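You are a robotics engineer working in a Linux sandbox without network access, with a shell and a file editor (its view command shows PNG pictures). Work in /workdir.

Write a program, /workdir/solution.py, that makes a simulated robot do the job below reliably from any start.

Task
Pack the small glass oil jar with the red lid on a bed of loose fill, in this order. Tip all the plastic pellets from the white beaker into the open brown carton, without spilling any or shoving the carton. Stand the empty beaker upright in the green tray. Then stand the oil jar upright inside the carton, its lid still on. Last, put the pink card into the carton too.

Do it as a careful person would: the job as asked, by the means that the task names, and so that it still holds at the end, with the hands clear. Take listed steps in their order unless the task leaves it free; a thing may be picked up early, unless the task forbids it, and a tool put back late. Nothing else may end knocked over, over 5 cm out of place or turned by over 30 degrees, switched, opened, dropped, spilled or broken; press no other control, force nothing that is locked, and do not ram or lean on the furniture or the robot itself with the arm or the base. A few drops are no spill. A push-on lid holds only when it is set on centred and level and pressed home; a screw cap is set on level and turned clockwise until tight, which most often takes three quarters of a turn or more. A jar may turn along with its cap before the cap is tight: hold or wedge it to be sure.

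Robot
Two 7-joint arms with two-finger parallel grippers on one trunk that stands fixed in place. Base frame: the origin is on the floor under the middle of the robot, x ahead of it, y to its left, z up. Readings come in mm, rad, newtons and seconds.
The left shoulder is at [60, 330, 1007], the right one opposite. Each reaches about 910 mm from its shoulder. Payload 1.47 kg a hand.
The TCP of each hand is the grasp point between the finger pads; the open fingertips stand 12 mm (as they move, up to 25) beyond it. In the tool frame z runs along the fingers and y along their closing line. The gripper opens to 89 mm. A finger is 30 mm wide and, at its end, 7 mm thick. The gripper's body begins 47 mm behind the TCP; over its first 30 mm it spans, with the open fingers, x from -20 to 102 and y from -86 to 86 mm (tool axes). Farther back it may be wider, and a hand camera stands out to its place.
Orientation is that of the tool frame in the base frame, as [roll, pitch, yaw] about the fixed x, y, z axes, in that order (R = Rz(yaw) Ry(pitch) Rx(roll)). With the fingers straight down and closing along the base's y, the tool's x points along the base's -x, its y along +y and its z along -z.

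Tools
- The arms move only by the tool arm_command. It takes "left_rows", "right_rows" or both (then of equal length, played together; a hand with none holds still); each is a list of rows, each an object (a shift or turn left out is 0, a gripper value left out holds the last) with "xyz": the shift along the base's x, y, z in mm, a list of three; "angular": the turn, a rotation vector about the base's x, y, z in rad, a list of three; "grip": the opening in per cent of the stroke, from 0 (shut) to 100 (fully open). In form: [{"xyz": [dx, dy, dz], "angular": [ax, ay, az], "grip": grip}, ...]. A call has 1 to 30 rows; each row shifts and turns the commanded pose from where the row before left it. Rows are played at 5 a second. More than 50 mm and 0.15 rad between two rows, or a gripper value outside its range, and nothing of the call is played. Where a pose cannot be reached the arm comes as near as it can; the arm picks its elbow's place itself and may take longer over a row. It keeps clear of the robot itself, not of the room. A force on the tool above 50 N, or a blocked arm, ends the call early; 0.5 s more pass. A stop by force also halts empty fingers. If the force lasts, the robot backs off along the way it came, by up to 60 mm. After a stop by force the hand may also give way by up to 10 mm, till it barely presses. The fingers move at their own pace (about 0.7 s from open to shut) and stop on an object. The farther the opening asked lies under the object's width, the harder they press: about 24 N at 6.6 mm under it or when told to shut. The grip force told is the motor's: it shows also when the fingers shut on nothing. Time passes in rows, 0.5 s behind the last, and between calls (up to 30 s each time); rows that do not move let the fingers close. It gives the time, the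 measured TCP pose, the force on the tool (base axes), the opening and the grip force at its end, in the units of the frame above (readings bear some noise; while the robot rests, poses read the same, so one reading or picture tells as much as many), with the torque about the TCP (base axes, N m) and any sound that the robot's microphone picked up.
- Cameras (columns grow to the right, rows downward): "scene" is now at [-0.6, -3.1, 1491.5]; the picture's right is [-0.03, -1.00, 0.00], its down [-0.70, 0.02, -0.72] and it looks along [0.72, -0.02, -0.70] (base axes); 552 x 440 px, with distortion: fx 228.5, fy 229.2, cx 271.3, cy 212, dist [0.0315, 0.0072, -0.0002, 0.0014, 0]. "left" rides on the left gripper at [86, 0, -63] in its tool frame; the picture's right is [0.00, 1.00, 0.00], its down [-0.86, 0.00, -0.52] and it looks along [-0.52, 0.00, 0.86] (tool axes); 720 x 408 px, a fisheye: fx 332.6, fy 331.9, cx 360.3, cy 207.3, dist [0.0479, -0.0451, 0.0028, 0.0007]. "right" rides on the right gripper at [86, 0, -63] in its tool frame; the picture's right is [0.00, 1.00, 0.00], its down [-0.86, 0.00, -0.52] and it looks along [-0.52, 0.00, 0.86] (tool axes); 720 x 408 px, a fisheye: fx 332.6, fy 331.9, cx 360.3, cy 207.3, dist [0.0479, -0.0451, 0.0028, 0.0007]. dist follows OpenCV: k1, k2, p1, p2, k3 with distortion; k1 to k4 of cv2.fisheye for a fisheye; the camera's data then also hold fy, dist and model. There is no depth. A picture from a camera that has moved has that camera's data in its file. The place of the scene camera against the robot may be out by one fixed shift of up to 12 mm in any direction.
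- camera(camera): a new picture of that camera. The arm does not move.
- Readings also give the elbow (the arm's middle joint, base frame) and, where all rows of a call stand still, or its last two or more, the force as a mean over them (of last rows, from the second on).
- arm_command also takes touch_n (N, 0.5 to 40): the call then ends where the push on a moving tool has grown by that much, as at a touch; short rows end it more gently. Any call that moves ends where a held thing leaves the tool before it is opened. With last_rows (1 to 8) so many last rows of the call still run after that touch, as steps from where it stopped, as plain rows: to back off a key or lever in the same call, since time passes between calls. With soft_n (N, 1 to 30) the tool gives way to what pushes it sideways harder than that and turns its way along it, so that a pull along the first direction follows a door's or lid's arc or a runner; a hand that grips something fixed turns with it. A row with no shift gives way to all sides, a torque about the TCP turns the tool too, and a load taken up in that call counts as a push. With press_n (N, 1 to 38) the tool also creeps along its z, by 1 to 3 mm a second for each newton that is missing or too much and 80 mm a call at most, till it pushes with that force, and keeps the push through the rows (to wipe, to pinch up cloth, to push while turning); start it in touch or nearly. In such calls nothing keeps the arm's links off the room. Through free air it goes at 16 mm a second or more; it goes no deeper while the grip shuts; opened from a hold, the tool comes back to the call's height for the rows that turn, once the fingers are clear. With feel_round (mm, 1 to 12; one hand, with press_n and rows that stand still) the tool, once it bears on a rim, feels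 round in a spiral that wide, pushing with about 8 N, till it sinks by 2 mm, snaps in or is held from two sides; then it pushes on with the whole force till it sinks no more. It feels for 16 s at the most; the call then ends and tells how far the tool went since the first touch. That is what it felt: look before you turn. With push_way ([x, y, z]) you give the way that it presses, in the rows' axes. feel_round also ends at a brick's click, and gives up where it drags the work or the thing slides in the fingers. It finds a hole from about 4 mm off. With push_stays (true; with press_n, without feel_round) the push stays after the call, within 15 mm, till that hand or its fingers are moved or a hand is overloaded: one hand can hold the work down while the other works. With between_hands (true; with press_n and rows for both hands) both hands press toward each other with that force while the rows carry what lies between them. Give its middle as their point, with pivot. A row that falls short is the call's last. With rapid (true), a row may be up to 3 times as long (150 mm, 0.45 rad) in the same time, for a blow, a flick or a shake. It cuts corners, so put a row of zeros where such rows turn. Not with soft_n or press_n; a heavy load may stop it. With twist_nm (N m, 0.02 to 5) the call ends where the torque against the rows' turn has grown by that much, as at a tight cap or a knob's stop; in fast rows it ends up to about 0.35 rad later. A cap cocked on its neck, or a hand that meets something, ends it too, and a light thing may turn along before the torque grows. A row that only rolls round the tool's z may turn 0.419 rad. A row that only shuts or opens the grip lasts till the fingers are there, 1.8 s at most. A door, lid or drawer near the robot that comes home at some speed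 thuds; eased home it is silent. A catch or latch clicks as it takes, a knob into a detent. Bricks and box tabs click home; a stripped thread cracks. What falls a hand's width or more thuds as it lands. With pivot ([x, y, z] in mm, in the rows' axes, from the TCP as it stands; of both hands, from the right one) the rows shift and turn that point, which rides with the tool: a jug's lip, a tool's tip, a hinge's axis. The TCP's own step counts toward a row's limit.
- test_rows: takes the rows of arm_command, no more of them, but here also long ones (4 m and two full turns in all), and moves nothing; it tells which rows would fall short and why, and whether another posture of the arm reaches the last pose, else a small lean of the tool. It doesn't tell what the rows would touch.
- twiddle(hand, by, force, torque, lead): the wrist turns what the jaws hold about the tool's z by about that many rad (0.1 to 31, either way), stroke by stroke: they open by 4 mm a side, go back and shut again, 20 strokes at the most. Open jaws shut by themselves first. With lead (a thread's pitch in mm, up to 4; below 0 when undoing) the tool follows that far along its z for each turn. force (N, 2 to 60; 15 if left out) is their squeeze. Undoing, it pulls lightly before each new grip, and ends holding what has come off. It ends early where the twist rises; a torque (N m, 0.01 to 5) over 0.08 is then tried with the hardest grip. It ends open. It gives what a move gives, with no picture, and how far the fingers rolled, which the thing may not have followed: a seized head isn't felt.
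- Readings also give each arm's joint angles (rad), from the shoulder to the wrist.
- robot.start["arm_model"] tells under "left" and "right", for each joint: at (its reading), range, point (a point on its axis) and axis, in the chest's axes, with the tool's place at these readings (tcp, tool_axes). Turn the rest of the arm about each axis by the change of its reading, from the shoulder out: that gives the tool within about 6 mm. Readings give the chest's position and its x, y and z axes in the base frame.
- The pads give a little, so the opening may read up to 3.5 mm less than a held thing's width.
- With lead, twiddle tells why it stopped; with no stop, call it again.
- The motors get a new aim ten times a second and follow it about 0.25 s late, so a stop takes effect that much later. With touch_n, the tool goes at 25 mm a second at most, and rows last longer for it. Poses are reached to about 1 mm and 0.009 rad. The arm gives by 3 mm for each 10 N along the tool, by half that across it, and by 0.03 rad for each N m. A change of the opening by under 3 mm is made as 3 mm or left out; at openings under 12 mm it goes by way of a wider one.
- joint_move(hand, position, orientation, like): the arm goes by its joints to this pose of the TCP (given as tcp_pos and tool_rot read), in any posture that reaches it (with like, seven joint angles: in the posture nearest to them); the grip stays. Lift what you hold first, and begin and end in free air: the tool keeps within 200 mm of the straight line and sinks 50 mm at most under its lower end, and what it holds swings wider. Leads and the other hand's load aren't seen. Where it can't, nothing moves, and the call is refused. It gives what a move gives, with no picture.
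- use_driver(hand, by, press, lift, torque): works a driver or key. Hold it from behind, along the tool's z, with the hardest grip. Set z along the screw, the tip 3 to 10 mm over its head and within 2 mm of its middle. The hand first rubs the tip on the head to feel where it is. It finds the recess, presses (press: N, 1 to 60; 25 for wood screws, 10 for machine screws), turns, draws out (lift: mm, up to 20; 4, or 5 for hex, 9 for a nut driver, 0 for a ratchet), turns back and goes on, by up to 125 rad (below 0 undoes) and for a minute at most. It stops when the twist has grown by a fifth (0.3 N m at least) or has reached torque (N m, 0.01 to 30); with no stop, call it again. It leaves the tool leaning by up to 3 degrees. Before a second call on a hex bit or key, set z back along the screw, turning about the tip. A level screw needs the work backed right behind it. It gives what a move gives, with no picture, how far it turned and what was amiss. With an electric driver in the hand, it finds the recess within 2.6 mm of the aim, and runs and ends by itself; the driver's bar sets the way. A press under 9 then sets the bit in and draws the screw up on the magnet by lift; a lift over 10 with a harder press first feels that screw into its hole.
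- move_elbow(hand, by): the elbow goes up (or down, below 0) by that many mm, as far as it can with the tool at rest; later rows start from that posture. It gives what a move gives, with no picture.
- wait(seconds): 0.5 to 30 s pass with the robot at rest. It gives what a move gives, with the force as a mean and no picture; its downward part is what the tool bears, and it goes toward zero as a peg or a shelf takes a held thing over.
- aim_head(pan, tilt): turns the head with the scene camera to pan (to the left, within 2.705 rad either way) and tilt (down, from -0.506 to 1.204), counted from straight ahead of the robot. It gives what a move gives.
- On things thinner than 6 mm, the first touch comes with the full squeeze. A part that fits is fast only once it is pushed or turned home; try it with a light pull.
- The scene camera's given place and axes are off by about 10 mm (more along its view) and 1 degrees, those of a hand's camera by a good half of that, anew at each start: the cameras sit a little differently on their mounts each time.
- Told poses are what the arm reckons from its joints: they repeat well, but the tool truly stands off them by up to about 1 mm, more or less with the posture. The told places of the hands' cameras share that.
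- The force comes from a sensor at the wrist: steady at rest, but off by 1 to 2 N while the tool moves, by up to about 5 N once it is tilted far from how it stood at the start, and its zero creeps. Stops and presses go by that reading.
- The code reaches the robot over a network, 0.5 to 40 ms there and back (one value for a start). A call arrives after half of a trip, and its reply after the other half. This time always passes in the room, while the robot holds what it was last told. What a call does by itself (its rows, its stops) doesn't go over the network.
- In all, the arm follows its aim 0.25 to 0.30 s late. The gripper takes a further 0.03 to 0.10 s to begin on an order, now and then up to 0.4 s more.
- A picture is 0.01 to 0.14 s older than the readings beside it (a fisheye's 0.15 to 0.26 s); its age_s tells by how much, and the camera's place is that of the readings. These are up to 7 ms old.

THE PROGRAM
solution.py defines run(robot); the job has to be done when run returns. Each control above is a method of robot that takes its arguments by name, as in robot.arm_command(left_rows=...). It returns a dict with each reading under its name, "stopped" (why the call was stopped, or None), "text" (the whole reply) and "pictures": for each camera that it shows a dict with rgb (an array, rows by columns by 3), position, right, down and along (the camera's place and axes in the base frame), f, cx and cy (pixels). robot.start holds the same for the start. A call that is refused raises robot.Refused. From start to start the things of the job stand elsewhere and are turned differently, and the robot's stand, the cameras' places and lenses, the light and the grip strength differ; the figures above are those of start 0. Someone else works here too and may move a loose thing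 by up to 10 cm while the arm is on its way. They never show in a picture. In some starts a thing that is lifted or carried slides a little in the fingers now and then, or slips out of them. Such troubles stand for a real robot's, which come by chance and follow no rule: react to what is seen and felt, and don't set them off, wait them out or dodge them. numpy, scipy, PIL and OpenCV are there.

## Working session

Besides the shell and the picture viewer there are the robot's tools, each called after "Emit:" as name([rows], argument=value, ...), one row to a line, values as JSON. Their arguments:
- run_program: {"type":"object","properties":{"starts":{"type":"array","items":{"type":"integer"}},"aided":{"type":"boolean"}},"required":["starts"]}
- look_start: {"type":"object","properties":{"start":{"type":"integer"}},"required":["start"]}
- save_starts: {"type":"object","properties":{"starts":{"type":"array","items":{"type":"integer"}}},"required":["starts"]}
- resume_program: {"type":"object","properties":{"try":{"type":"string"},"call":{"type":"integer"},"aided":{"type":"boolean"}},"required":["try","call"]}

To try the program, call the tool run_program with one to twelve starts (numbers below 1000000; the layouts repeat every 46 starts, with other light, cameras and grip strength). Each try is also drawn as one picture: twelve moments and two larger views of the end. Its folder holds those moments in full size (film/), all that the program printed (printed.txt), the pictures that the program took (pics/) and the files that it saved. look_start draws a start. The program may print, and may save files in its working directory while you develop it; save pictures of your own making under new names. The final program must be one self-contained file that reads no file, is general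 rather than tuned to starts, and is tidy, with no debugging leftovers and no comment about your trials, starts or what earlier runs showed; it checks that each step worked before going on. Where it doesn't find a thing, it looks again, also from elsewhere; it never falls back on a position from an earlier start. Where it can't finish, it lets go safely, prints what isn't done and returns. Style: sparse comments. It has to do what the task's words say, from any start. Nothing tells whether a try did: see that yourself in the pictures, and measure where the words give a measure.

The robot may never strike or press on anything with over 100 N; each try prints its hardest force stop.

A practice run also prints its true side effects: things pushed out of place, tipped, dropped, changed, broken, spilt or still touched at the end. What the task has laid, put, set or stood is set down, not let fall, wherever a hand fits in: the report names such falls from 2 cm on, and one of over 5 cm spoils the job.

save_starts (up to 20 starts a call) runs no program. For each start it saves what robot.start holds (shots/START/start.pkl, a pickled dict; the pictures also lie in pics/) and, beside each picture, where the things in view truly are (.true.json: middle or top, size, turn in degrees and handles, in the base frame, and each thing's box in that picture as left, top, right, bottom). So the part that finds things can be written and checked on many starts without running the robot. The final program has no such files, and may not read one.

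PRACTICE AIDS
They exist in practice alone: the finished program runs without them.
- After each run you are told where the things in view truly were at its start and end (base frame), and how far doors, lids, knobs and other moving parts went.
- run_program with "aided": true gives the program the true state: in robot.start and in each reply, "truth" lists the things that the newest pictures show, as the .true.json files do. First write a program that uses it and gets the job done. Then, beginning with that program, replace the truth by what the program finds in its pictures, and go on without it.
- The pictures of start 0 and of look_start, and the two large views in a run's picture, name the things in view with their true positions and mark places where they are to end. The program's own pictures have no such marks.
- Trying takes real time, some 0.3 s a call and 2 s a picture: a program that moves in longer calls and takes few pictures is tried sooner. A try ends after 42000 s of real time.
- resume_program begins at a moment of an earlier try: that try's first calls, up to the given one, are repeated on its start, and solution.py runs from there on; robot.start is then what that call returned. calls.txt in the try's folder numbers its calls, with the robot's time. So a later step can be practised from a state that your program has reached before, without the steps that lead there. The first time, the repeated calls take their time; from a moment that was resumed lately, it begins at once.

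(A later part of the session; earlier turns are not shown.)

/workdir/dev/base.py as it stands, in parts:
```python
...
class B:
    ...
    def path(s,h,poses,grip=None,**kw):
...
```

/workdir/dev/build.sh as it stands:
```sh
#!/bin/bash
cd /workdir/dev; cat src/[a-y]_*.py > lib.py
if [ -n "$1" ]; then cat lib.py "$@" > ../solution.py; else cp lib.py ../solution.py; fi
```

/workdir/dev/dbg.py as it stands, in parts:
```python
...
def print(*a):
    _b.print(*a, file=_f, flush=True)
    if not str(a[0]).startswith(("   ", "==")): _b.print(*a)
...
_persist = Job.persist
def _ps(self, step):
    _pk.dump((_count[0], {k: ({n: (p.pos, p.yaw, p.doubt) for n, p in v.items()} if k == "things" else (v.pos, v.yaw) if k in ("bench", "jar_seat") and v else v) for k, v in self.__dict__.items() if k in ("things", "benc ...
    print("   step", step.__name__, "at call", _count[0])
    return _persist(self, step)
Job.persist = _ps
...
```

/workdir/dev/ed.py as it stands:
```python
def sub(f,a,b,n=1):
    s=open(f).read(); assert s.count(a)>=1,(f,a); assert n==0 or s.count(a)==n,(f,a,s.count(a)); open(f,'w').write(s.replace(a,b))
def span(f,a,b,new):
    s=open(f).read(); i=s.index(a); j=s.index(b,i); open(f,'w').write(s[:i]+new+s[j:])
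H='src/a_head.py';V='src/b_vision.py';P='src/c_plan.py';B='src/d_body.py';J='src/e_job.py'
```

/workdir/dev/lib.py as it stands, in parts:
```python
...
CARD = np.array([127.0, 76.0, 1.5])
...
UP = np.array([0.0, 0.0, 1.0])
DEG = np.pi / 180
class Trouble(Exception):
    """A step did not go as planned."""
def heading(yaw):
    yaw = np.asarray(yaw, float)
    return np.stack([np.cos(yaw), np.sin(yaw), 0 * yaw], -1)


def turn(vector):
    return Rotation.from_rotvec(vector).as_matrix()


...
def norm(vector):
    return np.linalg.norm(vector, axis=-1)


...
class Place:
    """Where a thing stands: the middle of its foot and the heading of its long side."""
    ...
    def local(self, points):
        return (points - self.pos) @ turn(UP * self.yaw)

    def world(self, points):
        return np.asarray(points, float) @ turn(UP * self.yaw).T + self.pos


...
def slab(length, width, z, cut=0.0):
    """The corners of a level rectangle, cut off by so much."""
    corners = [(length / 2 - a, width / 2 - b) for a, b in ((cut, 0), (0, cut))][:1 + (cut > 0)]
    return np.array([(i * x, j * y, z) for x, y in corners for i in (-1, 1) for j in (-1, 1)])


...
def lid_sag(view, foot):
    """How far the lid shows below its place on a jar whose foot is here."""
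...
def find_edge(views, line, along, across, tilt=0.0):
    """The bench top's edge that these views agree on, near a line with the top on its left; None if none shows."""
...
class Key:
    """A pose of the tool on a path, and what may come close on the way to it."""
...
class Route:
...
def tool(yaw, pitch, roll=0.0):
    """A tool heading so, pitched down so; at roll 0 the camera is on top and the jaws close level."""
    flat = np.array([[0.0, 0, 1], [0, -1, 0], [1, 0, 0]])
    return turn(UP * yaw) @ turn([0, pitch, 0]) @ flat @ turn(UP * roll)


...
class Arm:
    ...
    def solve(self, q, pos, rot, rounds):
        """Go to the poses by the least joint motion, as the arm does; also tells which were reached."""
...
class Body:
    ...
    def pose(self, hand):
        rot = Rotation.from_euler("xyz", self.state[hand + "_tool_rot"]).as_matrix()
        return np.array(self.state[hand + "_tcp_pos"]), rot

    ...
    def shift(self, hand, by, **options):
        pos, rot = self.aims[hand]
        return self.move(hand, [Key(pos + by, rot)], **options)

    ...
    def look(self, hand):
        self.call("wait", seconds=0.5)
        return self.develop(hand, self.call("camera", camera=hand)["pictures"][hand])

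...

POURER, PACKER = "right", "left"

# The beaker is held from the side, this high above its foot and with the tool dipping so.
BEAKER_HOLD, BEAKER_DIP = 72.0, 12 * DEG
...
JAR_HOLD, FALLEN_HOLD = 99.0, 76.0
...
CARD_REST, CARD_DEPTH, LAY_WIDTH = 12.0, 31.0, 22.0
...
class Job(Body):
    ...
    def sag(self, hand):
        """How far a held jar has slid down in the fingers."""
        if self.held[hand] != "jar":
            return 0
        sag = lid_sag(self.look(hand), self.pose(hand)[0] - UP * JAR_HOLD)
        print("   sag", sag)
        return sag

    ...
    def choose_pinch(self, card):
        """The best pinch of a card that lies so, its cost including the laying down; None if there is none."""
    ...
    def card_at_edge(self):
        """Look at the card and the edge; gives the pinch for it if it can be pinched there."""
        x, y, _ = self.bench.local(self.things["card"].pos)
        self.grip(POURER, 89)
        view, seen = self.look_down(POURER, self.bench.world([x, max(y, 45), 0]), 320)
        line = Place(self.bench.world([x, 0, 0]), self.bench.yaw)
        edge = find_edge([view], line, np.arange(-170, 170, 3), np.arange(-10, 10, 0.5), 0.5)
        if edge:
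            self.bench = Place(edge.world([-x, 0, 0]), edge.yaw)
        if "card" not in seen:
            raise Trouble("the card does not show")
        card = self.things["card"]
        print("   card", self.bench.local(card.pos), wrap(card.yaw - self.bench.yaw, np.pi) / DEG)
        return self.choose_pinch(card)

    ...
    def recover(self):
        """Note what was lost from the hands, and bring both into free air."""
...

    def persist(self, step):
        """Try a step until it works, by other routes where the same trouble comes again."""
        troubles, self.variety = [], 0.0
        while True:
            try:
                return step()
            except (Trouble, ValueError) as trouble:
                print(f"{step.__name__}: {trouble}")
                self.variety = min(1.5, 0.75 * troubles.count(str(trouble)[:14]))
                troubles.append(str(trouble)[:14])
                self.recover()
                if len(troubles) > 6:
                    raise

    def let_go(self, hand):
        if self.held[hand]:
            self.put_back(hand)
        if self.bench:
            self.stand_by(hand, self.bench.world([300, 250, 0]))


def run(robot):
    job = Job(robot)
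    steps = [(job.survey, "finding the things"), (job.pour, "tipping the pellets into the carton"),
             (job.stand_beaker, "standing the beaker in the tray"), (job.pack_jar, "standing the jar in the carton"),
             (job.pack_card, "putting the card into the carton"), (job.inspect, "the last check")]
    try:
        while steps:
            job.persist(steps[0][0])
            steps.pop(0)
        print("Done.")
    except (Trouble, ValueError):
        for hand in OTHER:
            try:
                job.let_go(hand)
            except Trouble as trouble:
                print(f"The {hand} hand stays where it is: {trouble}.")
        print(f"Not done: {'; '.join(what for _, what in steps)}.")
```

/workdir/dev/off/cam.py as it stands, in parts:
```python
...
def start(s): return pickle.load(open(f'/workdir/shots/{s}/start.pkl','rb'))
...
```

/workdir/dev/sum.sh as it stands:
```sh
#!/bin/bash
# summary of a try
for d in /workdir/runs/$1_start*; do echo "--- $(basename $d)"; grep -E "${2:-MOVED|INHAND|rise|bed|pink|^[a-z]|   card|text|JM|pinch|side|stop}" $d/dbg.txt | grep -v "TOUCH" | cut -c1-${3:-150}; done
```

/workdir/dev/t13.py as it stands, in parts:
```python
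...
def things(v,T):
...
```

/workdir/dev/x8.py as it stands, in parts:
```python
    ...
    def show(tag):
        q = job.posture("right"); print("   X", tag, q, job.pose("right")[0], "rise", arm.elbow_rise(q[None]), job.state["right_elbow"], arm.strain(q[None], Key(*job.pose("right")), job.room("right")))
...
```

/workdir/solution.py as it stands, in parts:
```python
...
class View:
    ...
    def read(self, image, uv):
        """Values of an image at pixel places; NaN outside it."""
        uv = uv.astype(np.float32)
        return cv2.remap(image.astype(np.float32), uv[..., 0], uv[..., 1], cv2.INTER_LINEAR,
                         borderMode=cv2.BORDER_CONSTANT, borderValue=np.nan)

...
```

Emit:
run_program(starts=[33,2,45,41,13,7,15,18], aided=true)

```text
start 33: the program ran to its end; ended at 280 s after 158 calls; force stops 0; side effects: none; picture: runs/037_start33/film.png
truly, at the start (base frame, mm): pellet beaker middle [615.0, -18.0, 785.0], turned -118.0 degrees; packing carton middle [430.0, 64.0, 780.0], turned 41.0 degrees; tray middle [711.0, -236.0, 737.0], turned 145.0 degrees; oil jar middle [518.0, 335.0, 782.0], turned -137.0 degrees; lot card middle [509.0, -85.0, 721.0], turned -135.0 degrees; lid middle [518.0, 335.0, 849.0], turned -137.0 degrees
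truly, at the end (base frame, mm): pellet beaker middle [713.0, -231.0, 789.0], turned -129.0 degrees; packing carton middle [430.0, 64.0, 780.0], turned 41.0 degrees; tray middle [711.0, -236.0, 737.0], turned 145.0 degrees; oil jar middle [476.0, 103.0, 798.0], turned 180.0 degrees; lot card middle [375.0, 42.0, 732.0], turned 42.0 degrees; lid middle [477.0, 103.0, 864.0], turned 180.0 degrees
Done.

start 2: the program ran to its end; ended at 274 s after 160 calls; force stops 0; side effects: none; picture: runs/037_start2/film.png
truly, at the start (base frame, mm): pellet beaker middle [692.0, -154.0, 785.0], turned -120.0 degrees; packing carton middle [542.0, 91.0, 780.0], turned -11.0 degrees; tray middle [805.0, -407.0, 737.0], turned 152.0 degrees; oil jar middle [636.0, 368.0, 782.0], turned 0.0 degrees; lot card middle [591.0, -199.0, 721.0], turned -37.0 degrees
truly, at the end (base frame, mm): pellet beaker middle [807.0, -405.0, 789.0], turned -157.0 degrees; packing carton middle [542.0, 91.0, 780.0], turned -11.0 degrees; tray middle [805.0, -407.0, 737.0], turned 152.0 degrees; oil jar middle [598.0, 83.0, 798.0], turned -59.0 degrees; lot card middle [460.0, 106.0, 726.0], turned 75.0 degrees; lid middle [599.0, 83.0, 865.0], turned -59.0 degrees; work lamp plug middle [677.0, 455.0, 860.0], turned 45.0 degrees
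Done.

start 45: the program ran to its end; ended at 312 s after 173 calls; force stops 0; side effects: none; picture: runs/037_start45/film.png
truly, at the start (base frame, mm): pellet beaker middle [665.0, -129.0, 785.0], turned 124.0 degrees; packing carton middle [588.0, 140.0, 780.0], turned 32.0 degrees; tray middle [817.0, -277.0, 737.0], turned -33.0 degrees; oil jar middle [762.0, 291.0, 782.0], turned -1.0 degrees; lot card middle [750.0, 1.0, 721.0], turned 144.0 degrees
truly, at the end (base frame, mm): pellet beaker middle [820.0, -272.0, 789.0], turned 94.0 degrees; packing carton middle [588.0, 140.0, 780.0], turned 32.0 degrees; tray middle [817.0, -277.0, 737.0], turned -33.0 degrees; oil jar middle [634.0, 172.0, 798.0], turned 2.0 degrees; lot card middle [549.0, 114.0, 731.0], turned 108.0 degrees; lid middle [634.0, 171.0, 864.0], turned 2.0 degrees
Done.

start 41: the program ran to its end; ended at 275 s after 158 calls; force stops 0; side effects: none; picture: runs/037_start41/film.png
truly, at the start (base frame, mm): pellet beaker middle [625.0, -167.0, 785.0], turned 65.0 degrees; packing carton middle [576.0, 238.0, 780.0], turned 161.0 degrees; tray middle [805.0, -263.0, 737.0], turned 136.0 degrees; oil jar middle [689.0, 459.0, 782.0], turned 172.0 degrees; lot card middle [418.0, 39.0, 721.0], turned 155.0 degrees
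truly, at the end (base frame, mm): pellet beaker middle [809.0, -262.0, 789.0], turned 28.0 degrees; packing carton middle [576.0, 238.0, 780.0], turned 161.0 degrees; tray middle [805.0, -263.0, 737.0], turned 136.0 degrees; oil jar middle [634.0, 221.0, 798.0], turned 89.0 degrees; lot card middle [497.0, 265.0, 726.0], turned -114.0 degrees; lid middle [634.0, 220.0, 864.0], turned 89.0 degrees
Done.

start 13: the program ran to its end; ended at 335 s after 199 calls; force stops 0; side effects: none; picture: runs/037_start13/film.png
truly, at the start (base frame, mm): pellet beaker middle [588.0, -3.0, 785.0], turned 51.0 degrees; packing carton middle [401.0, 132.0, 780.0], turned -130.0 degrees; tray middle [835.0, -367.0, 737.0], turned 134.0 degrees; oil jar middle [641.0, 244.0, 782.0], turned 168.0 degrees; lot card middle [535.0, -152.0, 721.0], turned 129.0 degrees
truly, at the end (base frame, mm): pellet beaker middle [839.0, -367.0, 789.0], turned -10.0 degrees; packing carton middle [400.0, 133.0, 780.0], turned -130.0 degrees; tray middle [835.0, -367.0, 737.0], turned 134.0 degrees; oil jar middle [442.0, 190.0, 798.0], turned -175.0 degrees; lot card middle [380.0, 79.0, 731.0], turned 24.0 degrees; lid middle [442.0, 191.0, 865.0], turned -175.0 degrees; work lamp plug middle [641.0, 490.0, 860.0], turned 45.0 degrees
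pack_card: the card was moved
Done.

start 7: the program ran to its end; ended at 382 s after 221 calls; force stops 0; side effects: none; picture: runs/037_start7/film.png
truly, at the start (base frame, mm): pellet beaker middle [639.0, -54.0, 785.0], turned -141.0 degrees; packing carton middle [462.0, 202.0, 780.0], turned -137.0 degrees; tray middle [782.0, -317.0, 737.0], turned 117.0 degrees; oil jar middle [650.0, 313.0, 782.0], turned -121.0 degrees; lot card middle [597.0, -181.0, 721.0], turned 164.0 degrees
truly, at the end (base frame, mm): pellet beaker middle [784.0, -321.0, 789.0], turned -173.0 degrees; packing carton middle [462.0, 201.0, 780.0], turned -137.0 degrees; tray middle [782.0, -317.0, 737.0], turned 117.0 degrees; oil jar middle [514.0, 241.0, 798.0], turned 170.0 degrees; lot card middle [401.0, 174.0, 726.0], turned -89.0 degrees; lid middle [514.0, 240.0, 864.0], turned 170.0 degrees
pack_jar: stopped in row 8 (left hand): the held thing left the tool; the commanded pose is now the measured one
Done.

start 15: the program ran to its end; ended at 303 s after 172 calls; force stops 0; side effects: none; picture: runs/037_start15/film.png
truly, at the start (base frame, mm): pellet beaker middle [703.0, -147.0, 785.0], turned -23.0 degrees; packing carton middle [460.0, 148.0, 780.0], turned -43.0 degrees; tray middle [838.0, -317.0, 737.0], turned 123.0 degrees; oil jar middle [752.0, 384.0, 782.0], turned 22.0 degrees; lot card middle [573.0, -83.0, 721.0], turned 17.0 degrees
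truly, at the end (base frame, mm): pellet beaker middle [838.0, -322.0, 789.0], turned -29.0 degrees; packing carton middle [460.0, 148.0, 780.0], turned -43.0 degrees; tray middle [838.0, -317.0, 737.0], turned 123.0 degrees; oil jar middle [506.0, 87.0, 798.0], turned -42.0 degrees; lot card middle [462.0, 178.0, 732.0], turned -14.0 degrees; lid middle [508.0, 87.0, 864.0], turned -42.0 degrees
pack_card: the card was moved
Done.

start 18: the program ran to its end; ended at 285 s after 169 calls; force stops 0; side effects: none; picture: runs/037_start18/film.png
truly, at the start (base frame, mm): pellet beaker middle [636.0, 95.0, 785.0], turned -136.0 degrees; packing carton middle [462.0, 218.0, 780.0], turned 29.0 degrees; tray middle [836.0, -260.0, 737.0], turned -32.0 degrees; oil jar middle [753.0, 449.0, 782.0], turned -86.0 degrees; lot card middle [593.0, -108.0, 721.0], turned -24.0 degrees
truly, at the end (base frame, mm): pellet beaker middle [843.0, -254.0, 789.0], turned 178.0 degrees; packing carton middle [462.0, 218.0, 780.0], turned 29.0 degrees; tray middle [836.0, -260.0, 737.0], turned -32.0 degrees; oil jar middle [523.0, 259.0, 798.0], turned -77.0 degrees; lot card middle [400.0, 206.0, 730.0], turned 56.0 degrees; lid middle [523.0, 259.0, 865.0], turned -77.0 degrees
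pack_card: the card was moved
Done.
```

```bash
cd /workdir/dev; ./sum.sh 037 "MOVED.*(jar|carton|tray|beaker)|INHAND.*jar|rise|bed|^[a-z]|text|edge|stop|sag|lean|fallen" 130 | sed 's/\(\.[0-9][0-9]\)[0-9]*/\1/g'
```

```text
--- 037_start13
   edge 0.9 -45.24 179.48
   edge 0.31 -135.24 59.32
   edge 0.63 -45.0 184.48
   edge 0.52 -135.0 113.32
   rise beaker -3.1
   bed 0.90 [70.  4.  9.] 8582.55
   INHAND 85 jar [ 1.2 -0.5 36.7] tilt 0 tooltilt -90 0 w 55.2
   sag 0
   sag 0
   rise jar 2.5
   lean 0.62
   edge 0.84 -45.0 185.48
pack_card: the card was moved
   edge 0.28 -45.24 186.48
   edge 0.8 -45.0 185.49
   edge 0.87 -45.0 185.49
   rise card 1.2
--- 037_start15
   edge 0.67 -43.25 285.46
   edge 0.38 -133.25 64.64
   edge 0.5 -45.0 284.65
   edge 0.75 -135.0 112.45
   rise beaker 4.5
   bed 0.90 [ 72. -16.   9.] 8739.91
   INHAND 83 jar [-12.2   0.6  35.6] tilt 0 tooltilt -70 0 w 55.2
   sag 0
   sag 0
   rise jar 2.7
   INHAND 94 jar [-12.2  -2.9  33.5] tilt 1 tooltilt -70 0 w 75.6
   lean 1.06
   edge 0.8 -45.0 286.15
pack_card: the card was moved
   edge 0.84 -45.0 285.65
   edge 0.87 -45.0 285.65
   rise card 2.2
--- 037_start18
   edge 0.79 -44.5 279.48
   edge 0.61 -134.5 39.35
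   edge 0.62 -45.0 285.31
   edge 0.37 -135.0 59.34
   rise beaker 1.1
   bed 0.86 [68.  4.  9.] 8577.96
   INHAND 85 jar [-13.5   0.1  35.7] tilt 0 tooltilt -70 0 w 54.8
   sag 0
   sag 0
   rise jar 3.3
   INHAND 96 jar [-9.5  1.2 35. ] tilt 1 tooltilt -70 0 w 76.4
   lean 2.39
   edge 0.76 -45.0 284.81
pack_card: the card was moved
   edge 0.75 -45.0 284.81
   edge 0.62 -45.0 284.81
   rise card 4.1
--- 037_start2
   edge 0.86 -45.0 177.48
   edge 0.55 -135.0 141.61
   edge 0.7 -45.0 186.48
   edge 0.4 -135.0 159.61
   rise beaker 1.1
   bed 0.92 [64.  4.  9.] 9576.82
   INHAND 85 jar [17.   0.5 33.6] tilt 0 tooltilt -70 0 w 54.4
   sag 0
   sag 0
   rise jar 2.7
   lean 1.47
   edge 0.87 -45.0 186.48
   edge 0.85 -45.0 186.98
   rise card 2.3
--- 037_start33
   edge 0.53 -44.0 219.49
   edge 0.67 -134.0 78.16
   edge 0.29 -45.75 234.80
   edge 0.52 -135.75 112.73
   rise beaker 0.0
   bed 0.88 [62. -2.  9.] 8274.32
   INHAND 87 jar [ 0.4 -0.1 35.5] tilt 0 tooltilt -90 0 w 54.1
   sag 0
   sag 0
   rise jar 1.5
   lean 1.52
   edge 0.46 -45.24 234.56
   edge 0.49 -45.0 235.67
   rise card 2.9
--- 037_start41
   edge 0.65 -39.5 313.18
   edge 0.54 -129.49 112.86
   edge 0.33 -46.25 282.75
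   edge 0.37 -136.25 111.00
   rise beaker 0.8
   bed 0.82 [60.  4.  9.] 7342.25
   INHAND 83 jar [13.5 -0.3 33.9] tilt 0 tooltilt -70 0 w 55.3
   sag 0
   sag 0
   rise jar 1.3
   INHAND 94 jar [11.  -1.6 32.6] tilt 1 tooltilt -70 0 w 76.0
   lean 2.64
   edge 0.73 -45.75 286.02
   edge 0.88 -45.24 283.73
   rise card 3.8
--- 037_start45
   edge 0.73 -43.5 289.47
   edge 0.41 -133.5 166.62
   edge 0.42 -45.5 285.30
   edge 0.42 -135.5 160.70
   rise beaker 0.5
   bed 0.93 [58.  6.  9.] 9401.31
   INHAND 85 jar [-9.3 -1.  34.5] tilt 0 tooltilt -70 0 w 55.6
   sag 0
   sag 0
   rise jar 0.9
   INHAND 96 jar [-11.1   1.6  32.1] tilt 1 tooltilt -70 0 w 76.0
   lean 1.81
   edge 0.0 -46.0 275.59
   edge 0.59 -45.0 284.37
   edge 0.57 -45.0 284.37
   rise card 3.8
--- 037_start7
   edge 0.7 -45.5 215.48
   edge 0.35 -135.5 61.35
   edge 0.62 -45.0 235.47
   edge 0.33 -135.0 114.34
   rise beaker -6.0
   bed 0.85 [66. -6.  9.] 7647.25
   INHAND 81 jar [ 1.5 -0.4 37. ] tilt 0 tooltilt -90 0 w 55.6
   INHAND 82 jar [ 40.8  81.  202.5] tilt 89 tooltilt -90 0 w 0.0
   stop 82 arm_command stopped in row 8 (left hand): the held thing left the tool [([-0.4, 0.1, 0.5], [-0.02, -0.07, 0.02], [651.1
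pack_jar: stopped in row 8 (left hand): the held thing left the tool; the commanded pose is now the measured one
   fallen 0.72
   fallen 0.87
   MOVED 95 arm_command jar [ 1.  1. 12.] to [741. 329. 760.] tilt 90 yaw -82.0
   MOVED 96 arm_command jar [  0.   0. 178.] to [741. 329. 938.] tilt 90 yaw -82.0
   MOVED 97 joint_move jar [ -43. -109.  138.] to [ 698.  220. 1076.] tilt 107 yaw -11.0
   MOVED 98 joint_move jar [-65. -28. -61.] to [ 633.  192. 1015.] tilt 113 yaw 36.0
   MOVED 99 joint_move jar [  -8.  179. -107.] to [625. 371. 908.] tilt 89 yaw 65.0
   MOVED 100 arm_command jar [   1.   -1. -118.] to [626. 370. 790.] tilt 89 yaw 65.0
   MOVED 101 arm_command jar [ -1.   0. -42.] to [625. 370. 748.] tilt 89 yaw 65.0
   rise fallen jar -0.3
   fallen 0.91
   fallen 0.92
   MOVED 116 arm_command jar [ 0.  0. 11.] to [625. 370. 759.] tilt 89 yaw 65.0
   MOVED 117 arm_command jar [  0.   0. 178.] to [625. 370. 937.] tilt 89 yaw 65.0
   MOVED 118 joint_move jar [ 38. -64.  25.] to [663. 306. 962.] tilt 98 yaw 37.0
   MOVED 119 joint_move jar [ 32. -57.  27.] to [695. 249. 989.] tilt 92 yaw -4.0
   MOVED 120 joint_move jar [-21. -52. -17.] to [674. 197. 972.] tilt 74 yaw -158.0
   MOVED 121 joint_move jar [-19. -37. -12.] to [655. 160. 960.] tilt 44 yaw -174.0
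   MOVED 122 joint_move jar [36. 69. -9.] to [691. 229. 951.] tilt 23 yaw -172.0
   MOVED 123 joint_move jar [31. 84. -6.] to [722. 313. 945.] tilt 1 yaw -167.0
   MOVED 124 arm_command jar [   0.    1. -117.] to [722. 314. 828.] tilt 1 yaw -167.0
   MOVED 125 arm_command jar [  0.  -1. -45.] to [722. 313. 783.] tilt 1 yaw -167.0
   rise fallen jar -2.8
   INHAND 146 jar [-1.  -0.1 36.4] tilt 0 tooltilt -90 0 w 55.6
   sag 0
   sag 0
   rise jar 1.6
   lean 0.36
   edge 0.73 -45.24 235.97
   edge 0.79 -45.0 236.14
   rise card 1.4
```

View /workdir/runs/037_start7/film.png

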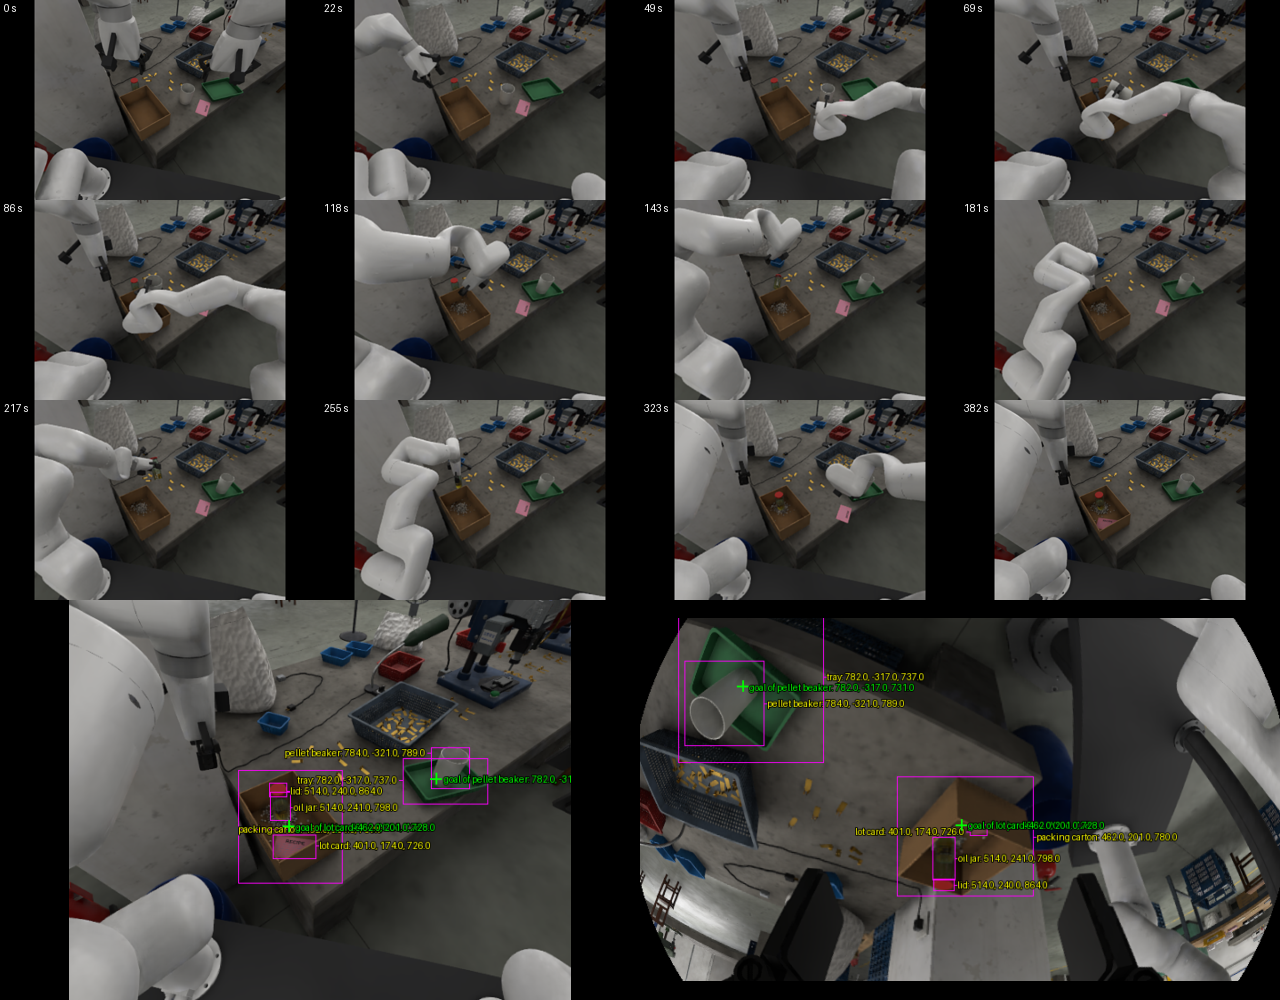

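```bash
cd /workdir/dev; cp -r src src_v4; python - <<'EOF'
import re,glob
for f in glob.glob('src/*.py'):
    s=open(f).read()
    s=re.sub(r'^ *print\("   .*\n','',s,flags=re.M)
    open(f,'w').write(s)
EOF
./build.sh; grep -n "print\|truth" ../solution.py; awk 'length>120{print FILENAME": "FNR": "length": "$0}' src/*.py; python -m pyflakes ../solution.py 2>&1 | head; python -m pycodestyle --max-line-length=120 ../solution.py 2>&1 | head -3
```

```text
1507:                print(f"{step.__name__}: {trouble}")
1530:        print("Done.")
1536:                print(f"The {hand} hand stays where it is: {trouble}.")
1537:        print(f"Not done: {'; '.join(what for _, what in steps)}.")
src/b_vision.py: 305: 128:     side = front and find_edge([view], Place(front.world([-320, 0, 0]), front.yaw - np.pi / 2), np.arange(-300, -10, 4), across)
src/c_plan.py: 109: 122:         arm = [(wrist - 12 * side, 52), (wrist + 55 * side, 48), (wrist + 55 * side + 70 * back, 45), (points[:, 3], 105)]
src/c_plan.py: 148: 121:                     new, reached = self.solve(q[now], pos[now] + shift[now] * part, turn(spin[now] * part) @ rot[now], 2)
src/c_plan.py: 169: 121:             beam += [(0.15 + 0.06 * norm(q - now), q, q, [route]) for q, route, ok in zip(starts, routes, reached) if ok]
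src/d_body.py: 76: 128:             stages = [[replace(route, cost=route.cost + self.rng.uniform(0, self.variety)) for route in stages[0]], *stages[1:]]
src/e_job.py: 290: 121:             routes.append(Route([Key(pos + UP * 140, rot, 56, load, ("jar",)), Key(pos, rot, 76, load, ("jar", "bench")),
src/e_job.py: 450: 123:         for x, y, yaw in product(np.arange(-110, 111, 22), np.arange(-72, 73, 24), carton.yaw + np.arange(12) * np.pi / 6):
src/e_job.py: 456: 127:             for first, last in ((58, 26), (70, 26), (70, 42)) if reach < span else ((95, 40), (112, 40), (112, 58), (112, 76)):
src/e_job.py: 465: 127:                 routes.append(Route([Key(pos + UP * 170, rot, 0, pinch.load), Key(pos, rot, LAY_WIDTH, pinch.load, ("bench",)),
src/e_job.py: 489: 123:             vias = [(start_x, start_y), (x, start_y)] + list(product(start_x + np.arange(-80, 81, 40), (25, 60, 110, 160)))
src/e_job.py: 504: 124:             tips = self.things["card"].local(path[0] + offset + slab(30, 14, 0) @ tool(self.bench.yaw + twist, np.pi / 2).T)
python3.13: No module named pyflakes
python3.13: No module named pycodestyle
```

```bash
cd /workdir/dev; cat > e5.py <<'EOF'
from ed import *
sub(V,'''    side = front and find_edge([view], Place(front.world([-320, 0, 0]), front.yaw - np.pi / 2), np.arange(-300, -10, 4), across)
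    return side and Place(side.pos, front.yaw)
''','''    if not front:
        return None
    side = find_edge([view], Place(front.world([-320, 0, 0]), front.yaw - np.pi / 2), np.arange(-300, -10, 4), across)
    return side and Place(side.pos, front.yaw)
''')
sub(P,'''        arm = [(wrist - 12 * side, 52), (wrist + 55 * side, 48), (wrist + 55 * side + 70 * back, 45), (points[:, 3], 105)]
        arm += [(wrist + length * back, 55) for length in (140, 210, 280)]
''','''        arm = [(wrist - 12 * side, 52), (wrist + 55 * side, 48), (wrist + 55 * side + 70 * back, 45)]
        arm += [(wrist + length * back, 55) for length in (140, 210, 280)] + [(points[:, 3], 105)]
''')
sub(P,'''                    new, reached = self.solve(q[now], pos[now] + shift[now] * part, turn(spin[now] * part) @ rot[now], 2)
''','''                    aim = pos[now] + shift[now] * part, turn(spin[now] * part) @ rot[now]
                    new, reached = self.solve(q[now], *aim, 2)
''')
sub(P,'''            beam += [(0.15 + 0.06 * norm(q - now), q, q, [route]) for q, route, ok in zip(starts, routes, reached) if ok]
''','''            beam += [(0.15 + 0.06 * norm(q - now), q, q, [route])
                     for q, route, ok in zip(starts, routes, reached) if ok]
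''')
sub(B,'''            stages = [[replace(route, cost=route.cost + self.rng.uniform(0, self.variety)) for route in stages[0]], *stages[1:]]
''','''            shuffled = [replace(route, cost=route.cost + self.rng.uniform(0, self.variety)) for route in stages[0]]
            stages = [shuffled, *stages[1:]]
''')
sub(J,'''            routes.append(Route([Key(pos + UP * 140, rot, 56, load, ("jar",)), Key(pos, rot, 76, load, ("jar", "bench")),
''','''            routes.append(Route([Key(pos + UP * 140, rot, 56, load, ("jar",)),
                                 Key(pos, rot, 76, load, ("jar", "bench")),
''')
sub(J,'''        for x, y, yaw in product(np.arange(-110, 111, 22), np.arange(-72, 73, 24), carton.yaw + np.arange(12) * np.pi / 6):
''','''        heights = [(58, 26), (70, 26), (70, 42)] if reach < span else [(95, 40), (112, 40), (112, 58), (112, 76)]
        for x, y, yaw in product(range(-110, 111, 22), range(-72, 73, 24), carton.yaw + np.arange(12) * np.pi / 6):
''')
sub(J,'''            for first, last in ((58, 26), (70, 26), (70, 42)) if reach < span else ((95, 40), (112, 40), (112, 58), (112, 76)):
''','''            for first, last in heights:
''')
sub(J,'''                routes.append(Route([Key(pos + UP * 170, rot, 0, pinch.load), Key(pos, rot, LAY_WIDTH, pinch.load, ("bench",)),
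''','''                routes.append(Route([Key(pos + UP * 170, rot, 0, pinch.load),
                                     Key(pos, rot, LAY_WIDTH, pinch.load, ("bench",)),
''')
sub(J,'''            vias = [(start_x, start_y), (x, start_y)] + list(product(start_x + np.arange(-80, 81, 40), (25, 60, 110, 160)))
''','''            vias = [(start_x, start_y), (x, start_y), *product(start_x + np.arange(-80, 81, 40), (25, 60, 110, 160))]
''')
sub(J,'''            tips = self.things["card"].local(path[0] + offset + slab(30, 14, 0) @ tool(self.bench.yaw + twist, np.pi / 2).T)
            if np.all(abs(tips[:, :2]) < CARD[:2] / 2 - 3):
''','''            tips = Place(path[0] + offset, self.bench.yaw + twist).world(slab(30, 14, 0))
            if np.all(abs(self.things["card"].local(tips)[:, :2]) < CARD[:2] / 2 - 3):
''')
sub(J,'''        if self.held[hand] != "jar":
            return 0
        sag = lid_sag(self.look(hand), self.pose(hand)[0] - UP * JAR_HOLD)
        return sag
''','''        return lid_sag(self.look(hand), self.pose(hand)[0] - UP * JAR_HOLD) if self.held[hand] == "jar" else 0
''')
sub(J,'''        card = self.things["card"]
        return self.choose_pinch(card)
''','''        return self.choose_pinch(self.things["card"])
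''')
span(J,"    def persist(self, step):","    def let_go(",'''    def persist(self, step, what):
        """Try a step until it works, by other routes where the same trouble comes again."""
        troubles, self.variety = [], 0.0
        while True:
            try:
                return step()
            except MISHAPS as trouble:
                print(f"While {what}: {trouble}.")
                kind = str(trouble)[:14]
                self.variety = min(1.5, 0.75 * troubles.count(kind))
                troubles.append(kind)
                self.recover()
                if len(troubles) == TRIES:
                    raise

''')
sub(J,'''(job.inspect, "the last check")]''','''(job.inspect, "making the last check")]''')
sub(J,"job.persist(steps[0][0])","job.persist(*steps[0])")
sub(J,"    except (Trouble, ValueError):","    except MISHAPS:")
sub(J,"            except Trouble as trouble:\n                print(f\"The {hand}","            except MISHAPS as trouble:\n                print(f\"The {hand}")
sub(J,'''POURER, PACKER = "right", "left"
''','''POURER, PACKER = "right", "left"
MISHAPS, TRIES = (Trouble, ValueError), 7
''')
s=open('dbg.py').read()
s=s.replace("def _ps(self, step):","def _ps(self, step, what):").replace("return _persist(self, step)","return _persist(self, step, what)")
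s+='''
def _wrap(name, show):
    f = globals()[name]
    def g(*a, **k):
        r = f(*a, **k); print("  ", name, show(r)); return r
    globals()[name] = g
_wrap("find_edge", lambda r: r and (round(r.yaw / DEG, 2), round(float(r.pos @ heading(r.yaw + np.pi / 2).round(0) / 2 ** 0.5), 1)))
_wrap("lid_sag", lambda r: r)
_wrap("find_fallen_jar", lambda r: r)
'''
open('dbg.py','w').write(s)
EOF
python e5.py; ./build.sh; awk 'length>120{print FILENAME": "FNR": "length": "$0}' src/*.py; python - <<'EOF'
import ast,re,collections
s=open('/workdir/solution.py').read(); t=ast.parse(s)
names=collections.Counter(re.findall(r'[A-Za-z_]\w*',s))
for n in ast.walk(t):
    if isinstance(n,(ast.FunctionDef,ast.ClassDef)) and names[n.name]<2: print('unused',n.name)
    if isinstance(n,ast.Name) and isinstance(n.ctx,ast.Store) and names[n.id]<2: print('unused',n.id)
    if isinstance(n,ast.alias) and names[n.asname or n.name]<2: print('unused',n.name)
    if isinstance(n,ast.Attribute) and isinstance(n.ctx,ast.Store) and names[n.attr]<2: print('unused',n.attr)
for f in ast.walk(t):
    if isinstance(f,ast.FunctionDef):
        st={n.id for n in ast.walk(f) if isinstance(n,ast.Name) and isinstance(n.ctx,ast.Store)}|{a.arg for a in f.args.args}
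        ld={n.id for n in ast.walk(f) if isinstance(n,ast.Name) and isinstance(n.ctx,ast.Load)}
        if st-ld-{'_','self'}: print(f.name,st-ld-{'_','self'})
import numpy as np,lib
from lib import *
a=slab(30,14,0)@tool(.7,np.pi/2).T; b=Place(np.zeros(3),.7).world(slab(30,14,0)); print(np.sort(a,0).round(2),np.sort(b,0).round(2))
EOF
cat > x13.py <<'EOF'

def run(robot, _run=run):
    x = round(robot.start["left_tcp_pos"][0], 1)
    name = _FAIL[_which(robot)]
    hover = Job.hover
    def h(self, hand, *a):
        if self.held[hand] == name: raise Trouble("forced")
        return hover(self, hand, *a)
    Job.hover = h
    _run(robot)
_FAIL = ["beaker", "jar", "card"]
def _which(robot):
    c = [t for t in robot.start["truth"] if t["name"] == "packing carton"][0]["centre"]
    return {508: 0, 469: 1}.get(int(c[0]), 2)
EOF
./build.sh dbg.py x13.py
```

```text
[[-15.98 -15.02  -0.  ]
 [ -6.96  -4.31  -0.  ]
 [  6.96   4.31   0.  ]
 [ 15.98  15.02   0.  ]] [[-15.98 -15.02   0.  ]
 [ -6.96  -4.31   0.  ]
 [  6.96   4.31   0.  ]
 [ 15.98  15.02   0.  ]]
```

Emit:
run_program(starts=[0,1,3], aided=true)

```text
start 0: the program ran to its end; ended at 93 s after 61 calls; force stops 0; side effects: none; picture: runs/038_start0/film.png
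truly, at the start (base frame, mm): pellet beaker middle [657.0, -101.0, 785.0], turned 110.0 degrees; packing carton middle [508.0, 130.0, 780.0], turned -138.0 degrees; tray middle [803.0, -330.0, 737.0], turned 161.0 degrees; oil jar middle [694.0, 299.0, 782.0], turned 63.0 degrees; lot card middle [591.0, -205.0, 721.0], turned -41.0 degrees
truly, at the end (base frame, mm): pellet beaker middle [658.0, -99.0, 785.0], turned 109.0 degrees; packing carton middle [508.0, 130.0, 780.0], turned -138.0 degrees; tray middle [803.0, -330.0, 737.0], turned 161.0 degrees; oil jar middle [694.0, 299.0, 782.0], turned 63.0 degrees; lot card middle [591.0, -205.0, 721.0], turned -41.0 degrees; lid middle [694.0, 299.0, 849.0], turned 63.0 degrees
   find_edge (np.float64(-44.75), 227.5)
   find_edge (np.float64(-134.75), 81.7)
   find_edge (np.float64(-45.0), 236.6)
   find_edge (np.float64(-135.0), 109.7)
While tipping the pellets into the carton: forced.
While tipping the pellets into the carton: forced.
While tipping the pellets into the carton: forced.
While tipping the pellets into the carton: forced.
While tipping the pellets into the carton: forced.
While tipping the pellets into the carton: forced.
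While tipping the pellets into the carton: forced.
Not done: tipping the pellets into the carton; standing the beaker in the tray; standing the jar in the carton; putting the card into the carton; making the last check.

start 1: the program ran to its end; ended at 179 s after 117 calls; force stops 0; side effects: none; picture: runs/038_start1/film.png
truly, at the start (base frame, mm): pellet beaker middle [666.0, 28.0, 785.0], turned 16.0 degrees; packing carton middle [469.0, 206.0, 780.0], turned -122.0 degrees; tray middle [784.0, -252.0, 737.0], turned 102.0 degrees; oil jar middle [741.0, 369.0, 782.0], turned -30.0 degrees; lot card middle [509.0, -14.0, 721.0], turned -135.0 degrees
truly, at the end (base frame, mm): pellet beaker middle [789.0, -251.0, 789.0], turned -24.0 degrees; packing carton middle [469.0, 206.0, 780.0], turned -122.0 degrees; tray middle [784.0, -252.0, 737.0], turned 102.0 degrees; oil jar middle [740.0, 369.0, 782.0], turned -30.0 degrees; lot card middle [509.0, -14.0, 721.0], turned -135.0 degrees
   find_edge (np.float64(-46.0), 287.5)
   find_edge (np.float64(-136.0), 36.4)
   find_edge (np.float64(-45.0), 284.9)
   find_edge (np.float64(-135.0), 61.3)
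   lid_sag 0
While standing the jar in the carton: forced.
   lid_sag 0
While standing the jar in the carton: forced.
   lid_sag 0
While standing the jar in the carton: forced.
   lid_sag 0
While standing the jar in the carton: forced.
   lid_sag 0
While standing the jar in the carton: forced.
   lid_sag 0
While standing the jar in the carton: forced.
   lid_sag 0
While standing the jar in the carton: forced.
   lid_sag 0
Not done: standing the jar in the carton; putting the card into the carton; making the last check.

start 3: the program ran to its end; ended at 257 s after 158 calls; force stops 0; side effects: none; picture: runs/038_start3/film.png
truly, at the start (base frame, mm): pellet beaker middle [629.0, -59.0, 785.0], turned 101.0 degrees; packing carton middle [532.0, 117.0, 780.0], turned -138.0 degrees; tray middle [759.0, -356.0, 737.0], turned 154.0 degrees; oil jar middle [652.0, 349.0, 782.0], turned -125.0 degrees; lot card middle [482.0, -162.0, 721.0], turned 111.0 degrees
truly, at the end (base frame, mm): pellet beaker middle [764.0, -350.0, 789.0], turned 49.0 degrees; packing carton middle [532.0, 117.0, 780.0], turned -138.0 degrees; tray middle [759.0, -356.0, 737.0], turned 154.0 degrees; oil jar middle [575.0, 161.0, 798.0], turned -130.0 degrees; lot card middle [548.0, -271.0, 721.0], turned 112.0 degrees; lid middle [575.0, 161.0, 865.0], turned -130.0 degrees; work lamp plug middle [641.0, 490.0, 860.0], turned 45.0 degrees
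   find_edge (np.float64(-45.0), 187.5)
   find_edge (np.float64(-135.0), 101.6)
   find_edge (np.float64(-45.0), 185.5)
   find_edge (np.float64(-135.0), 112.6)
   lid_sag 0
   lid_sag 0
   find_edge (np.float64(-44.5), 185.0)
   find_edge (np.float64(-44.5), 184.1)
While putting the card into the carton: forced.
While putting the card into the carton: forced.
While putting the card into the carton: forced.
While putting the card into the carton: forced.
While putting the card into the carton: forced.
While putting the card into the carton: forced.
While putting the card into the carton: forced.
Not done: putting the card into the carton; making the last check.
```

```bash
cd /workdir/dev; ./build.sh; grep -c "" ../solution.py; grep -n "open(\|truth\|pickle\|print" ../solution.py
```

```text
1543
1512:                print(f"While {what}: {trouble}.")
1536:        print("Done.")
1542:                print(f"The {hand} hand stays where it is: {trouble}.")
1543:        print(f"Not done: {'; '.join(what for _, what in steps)}.")
```

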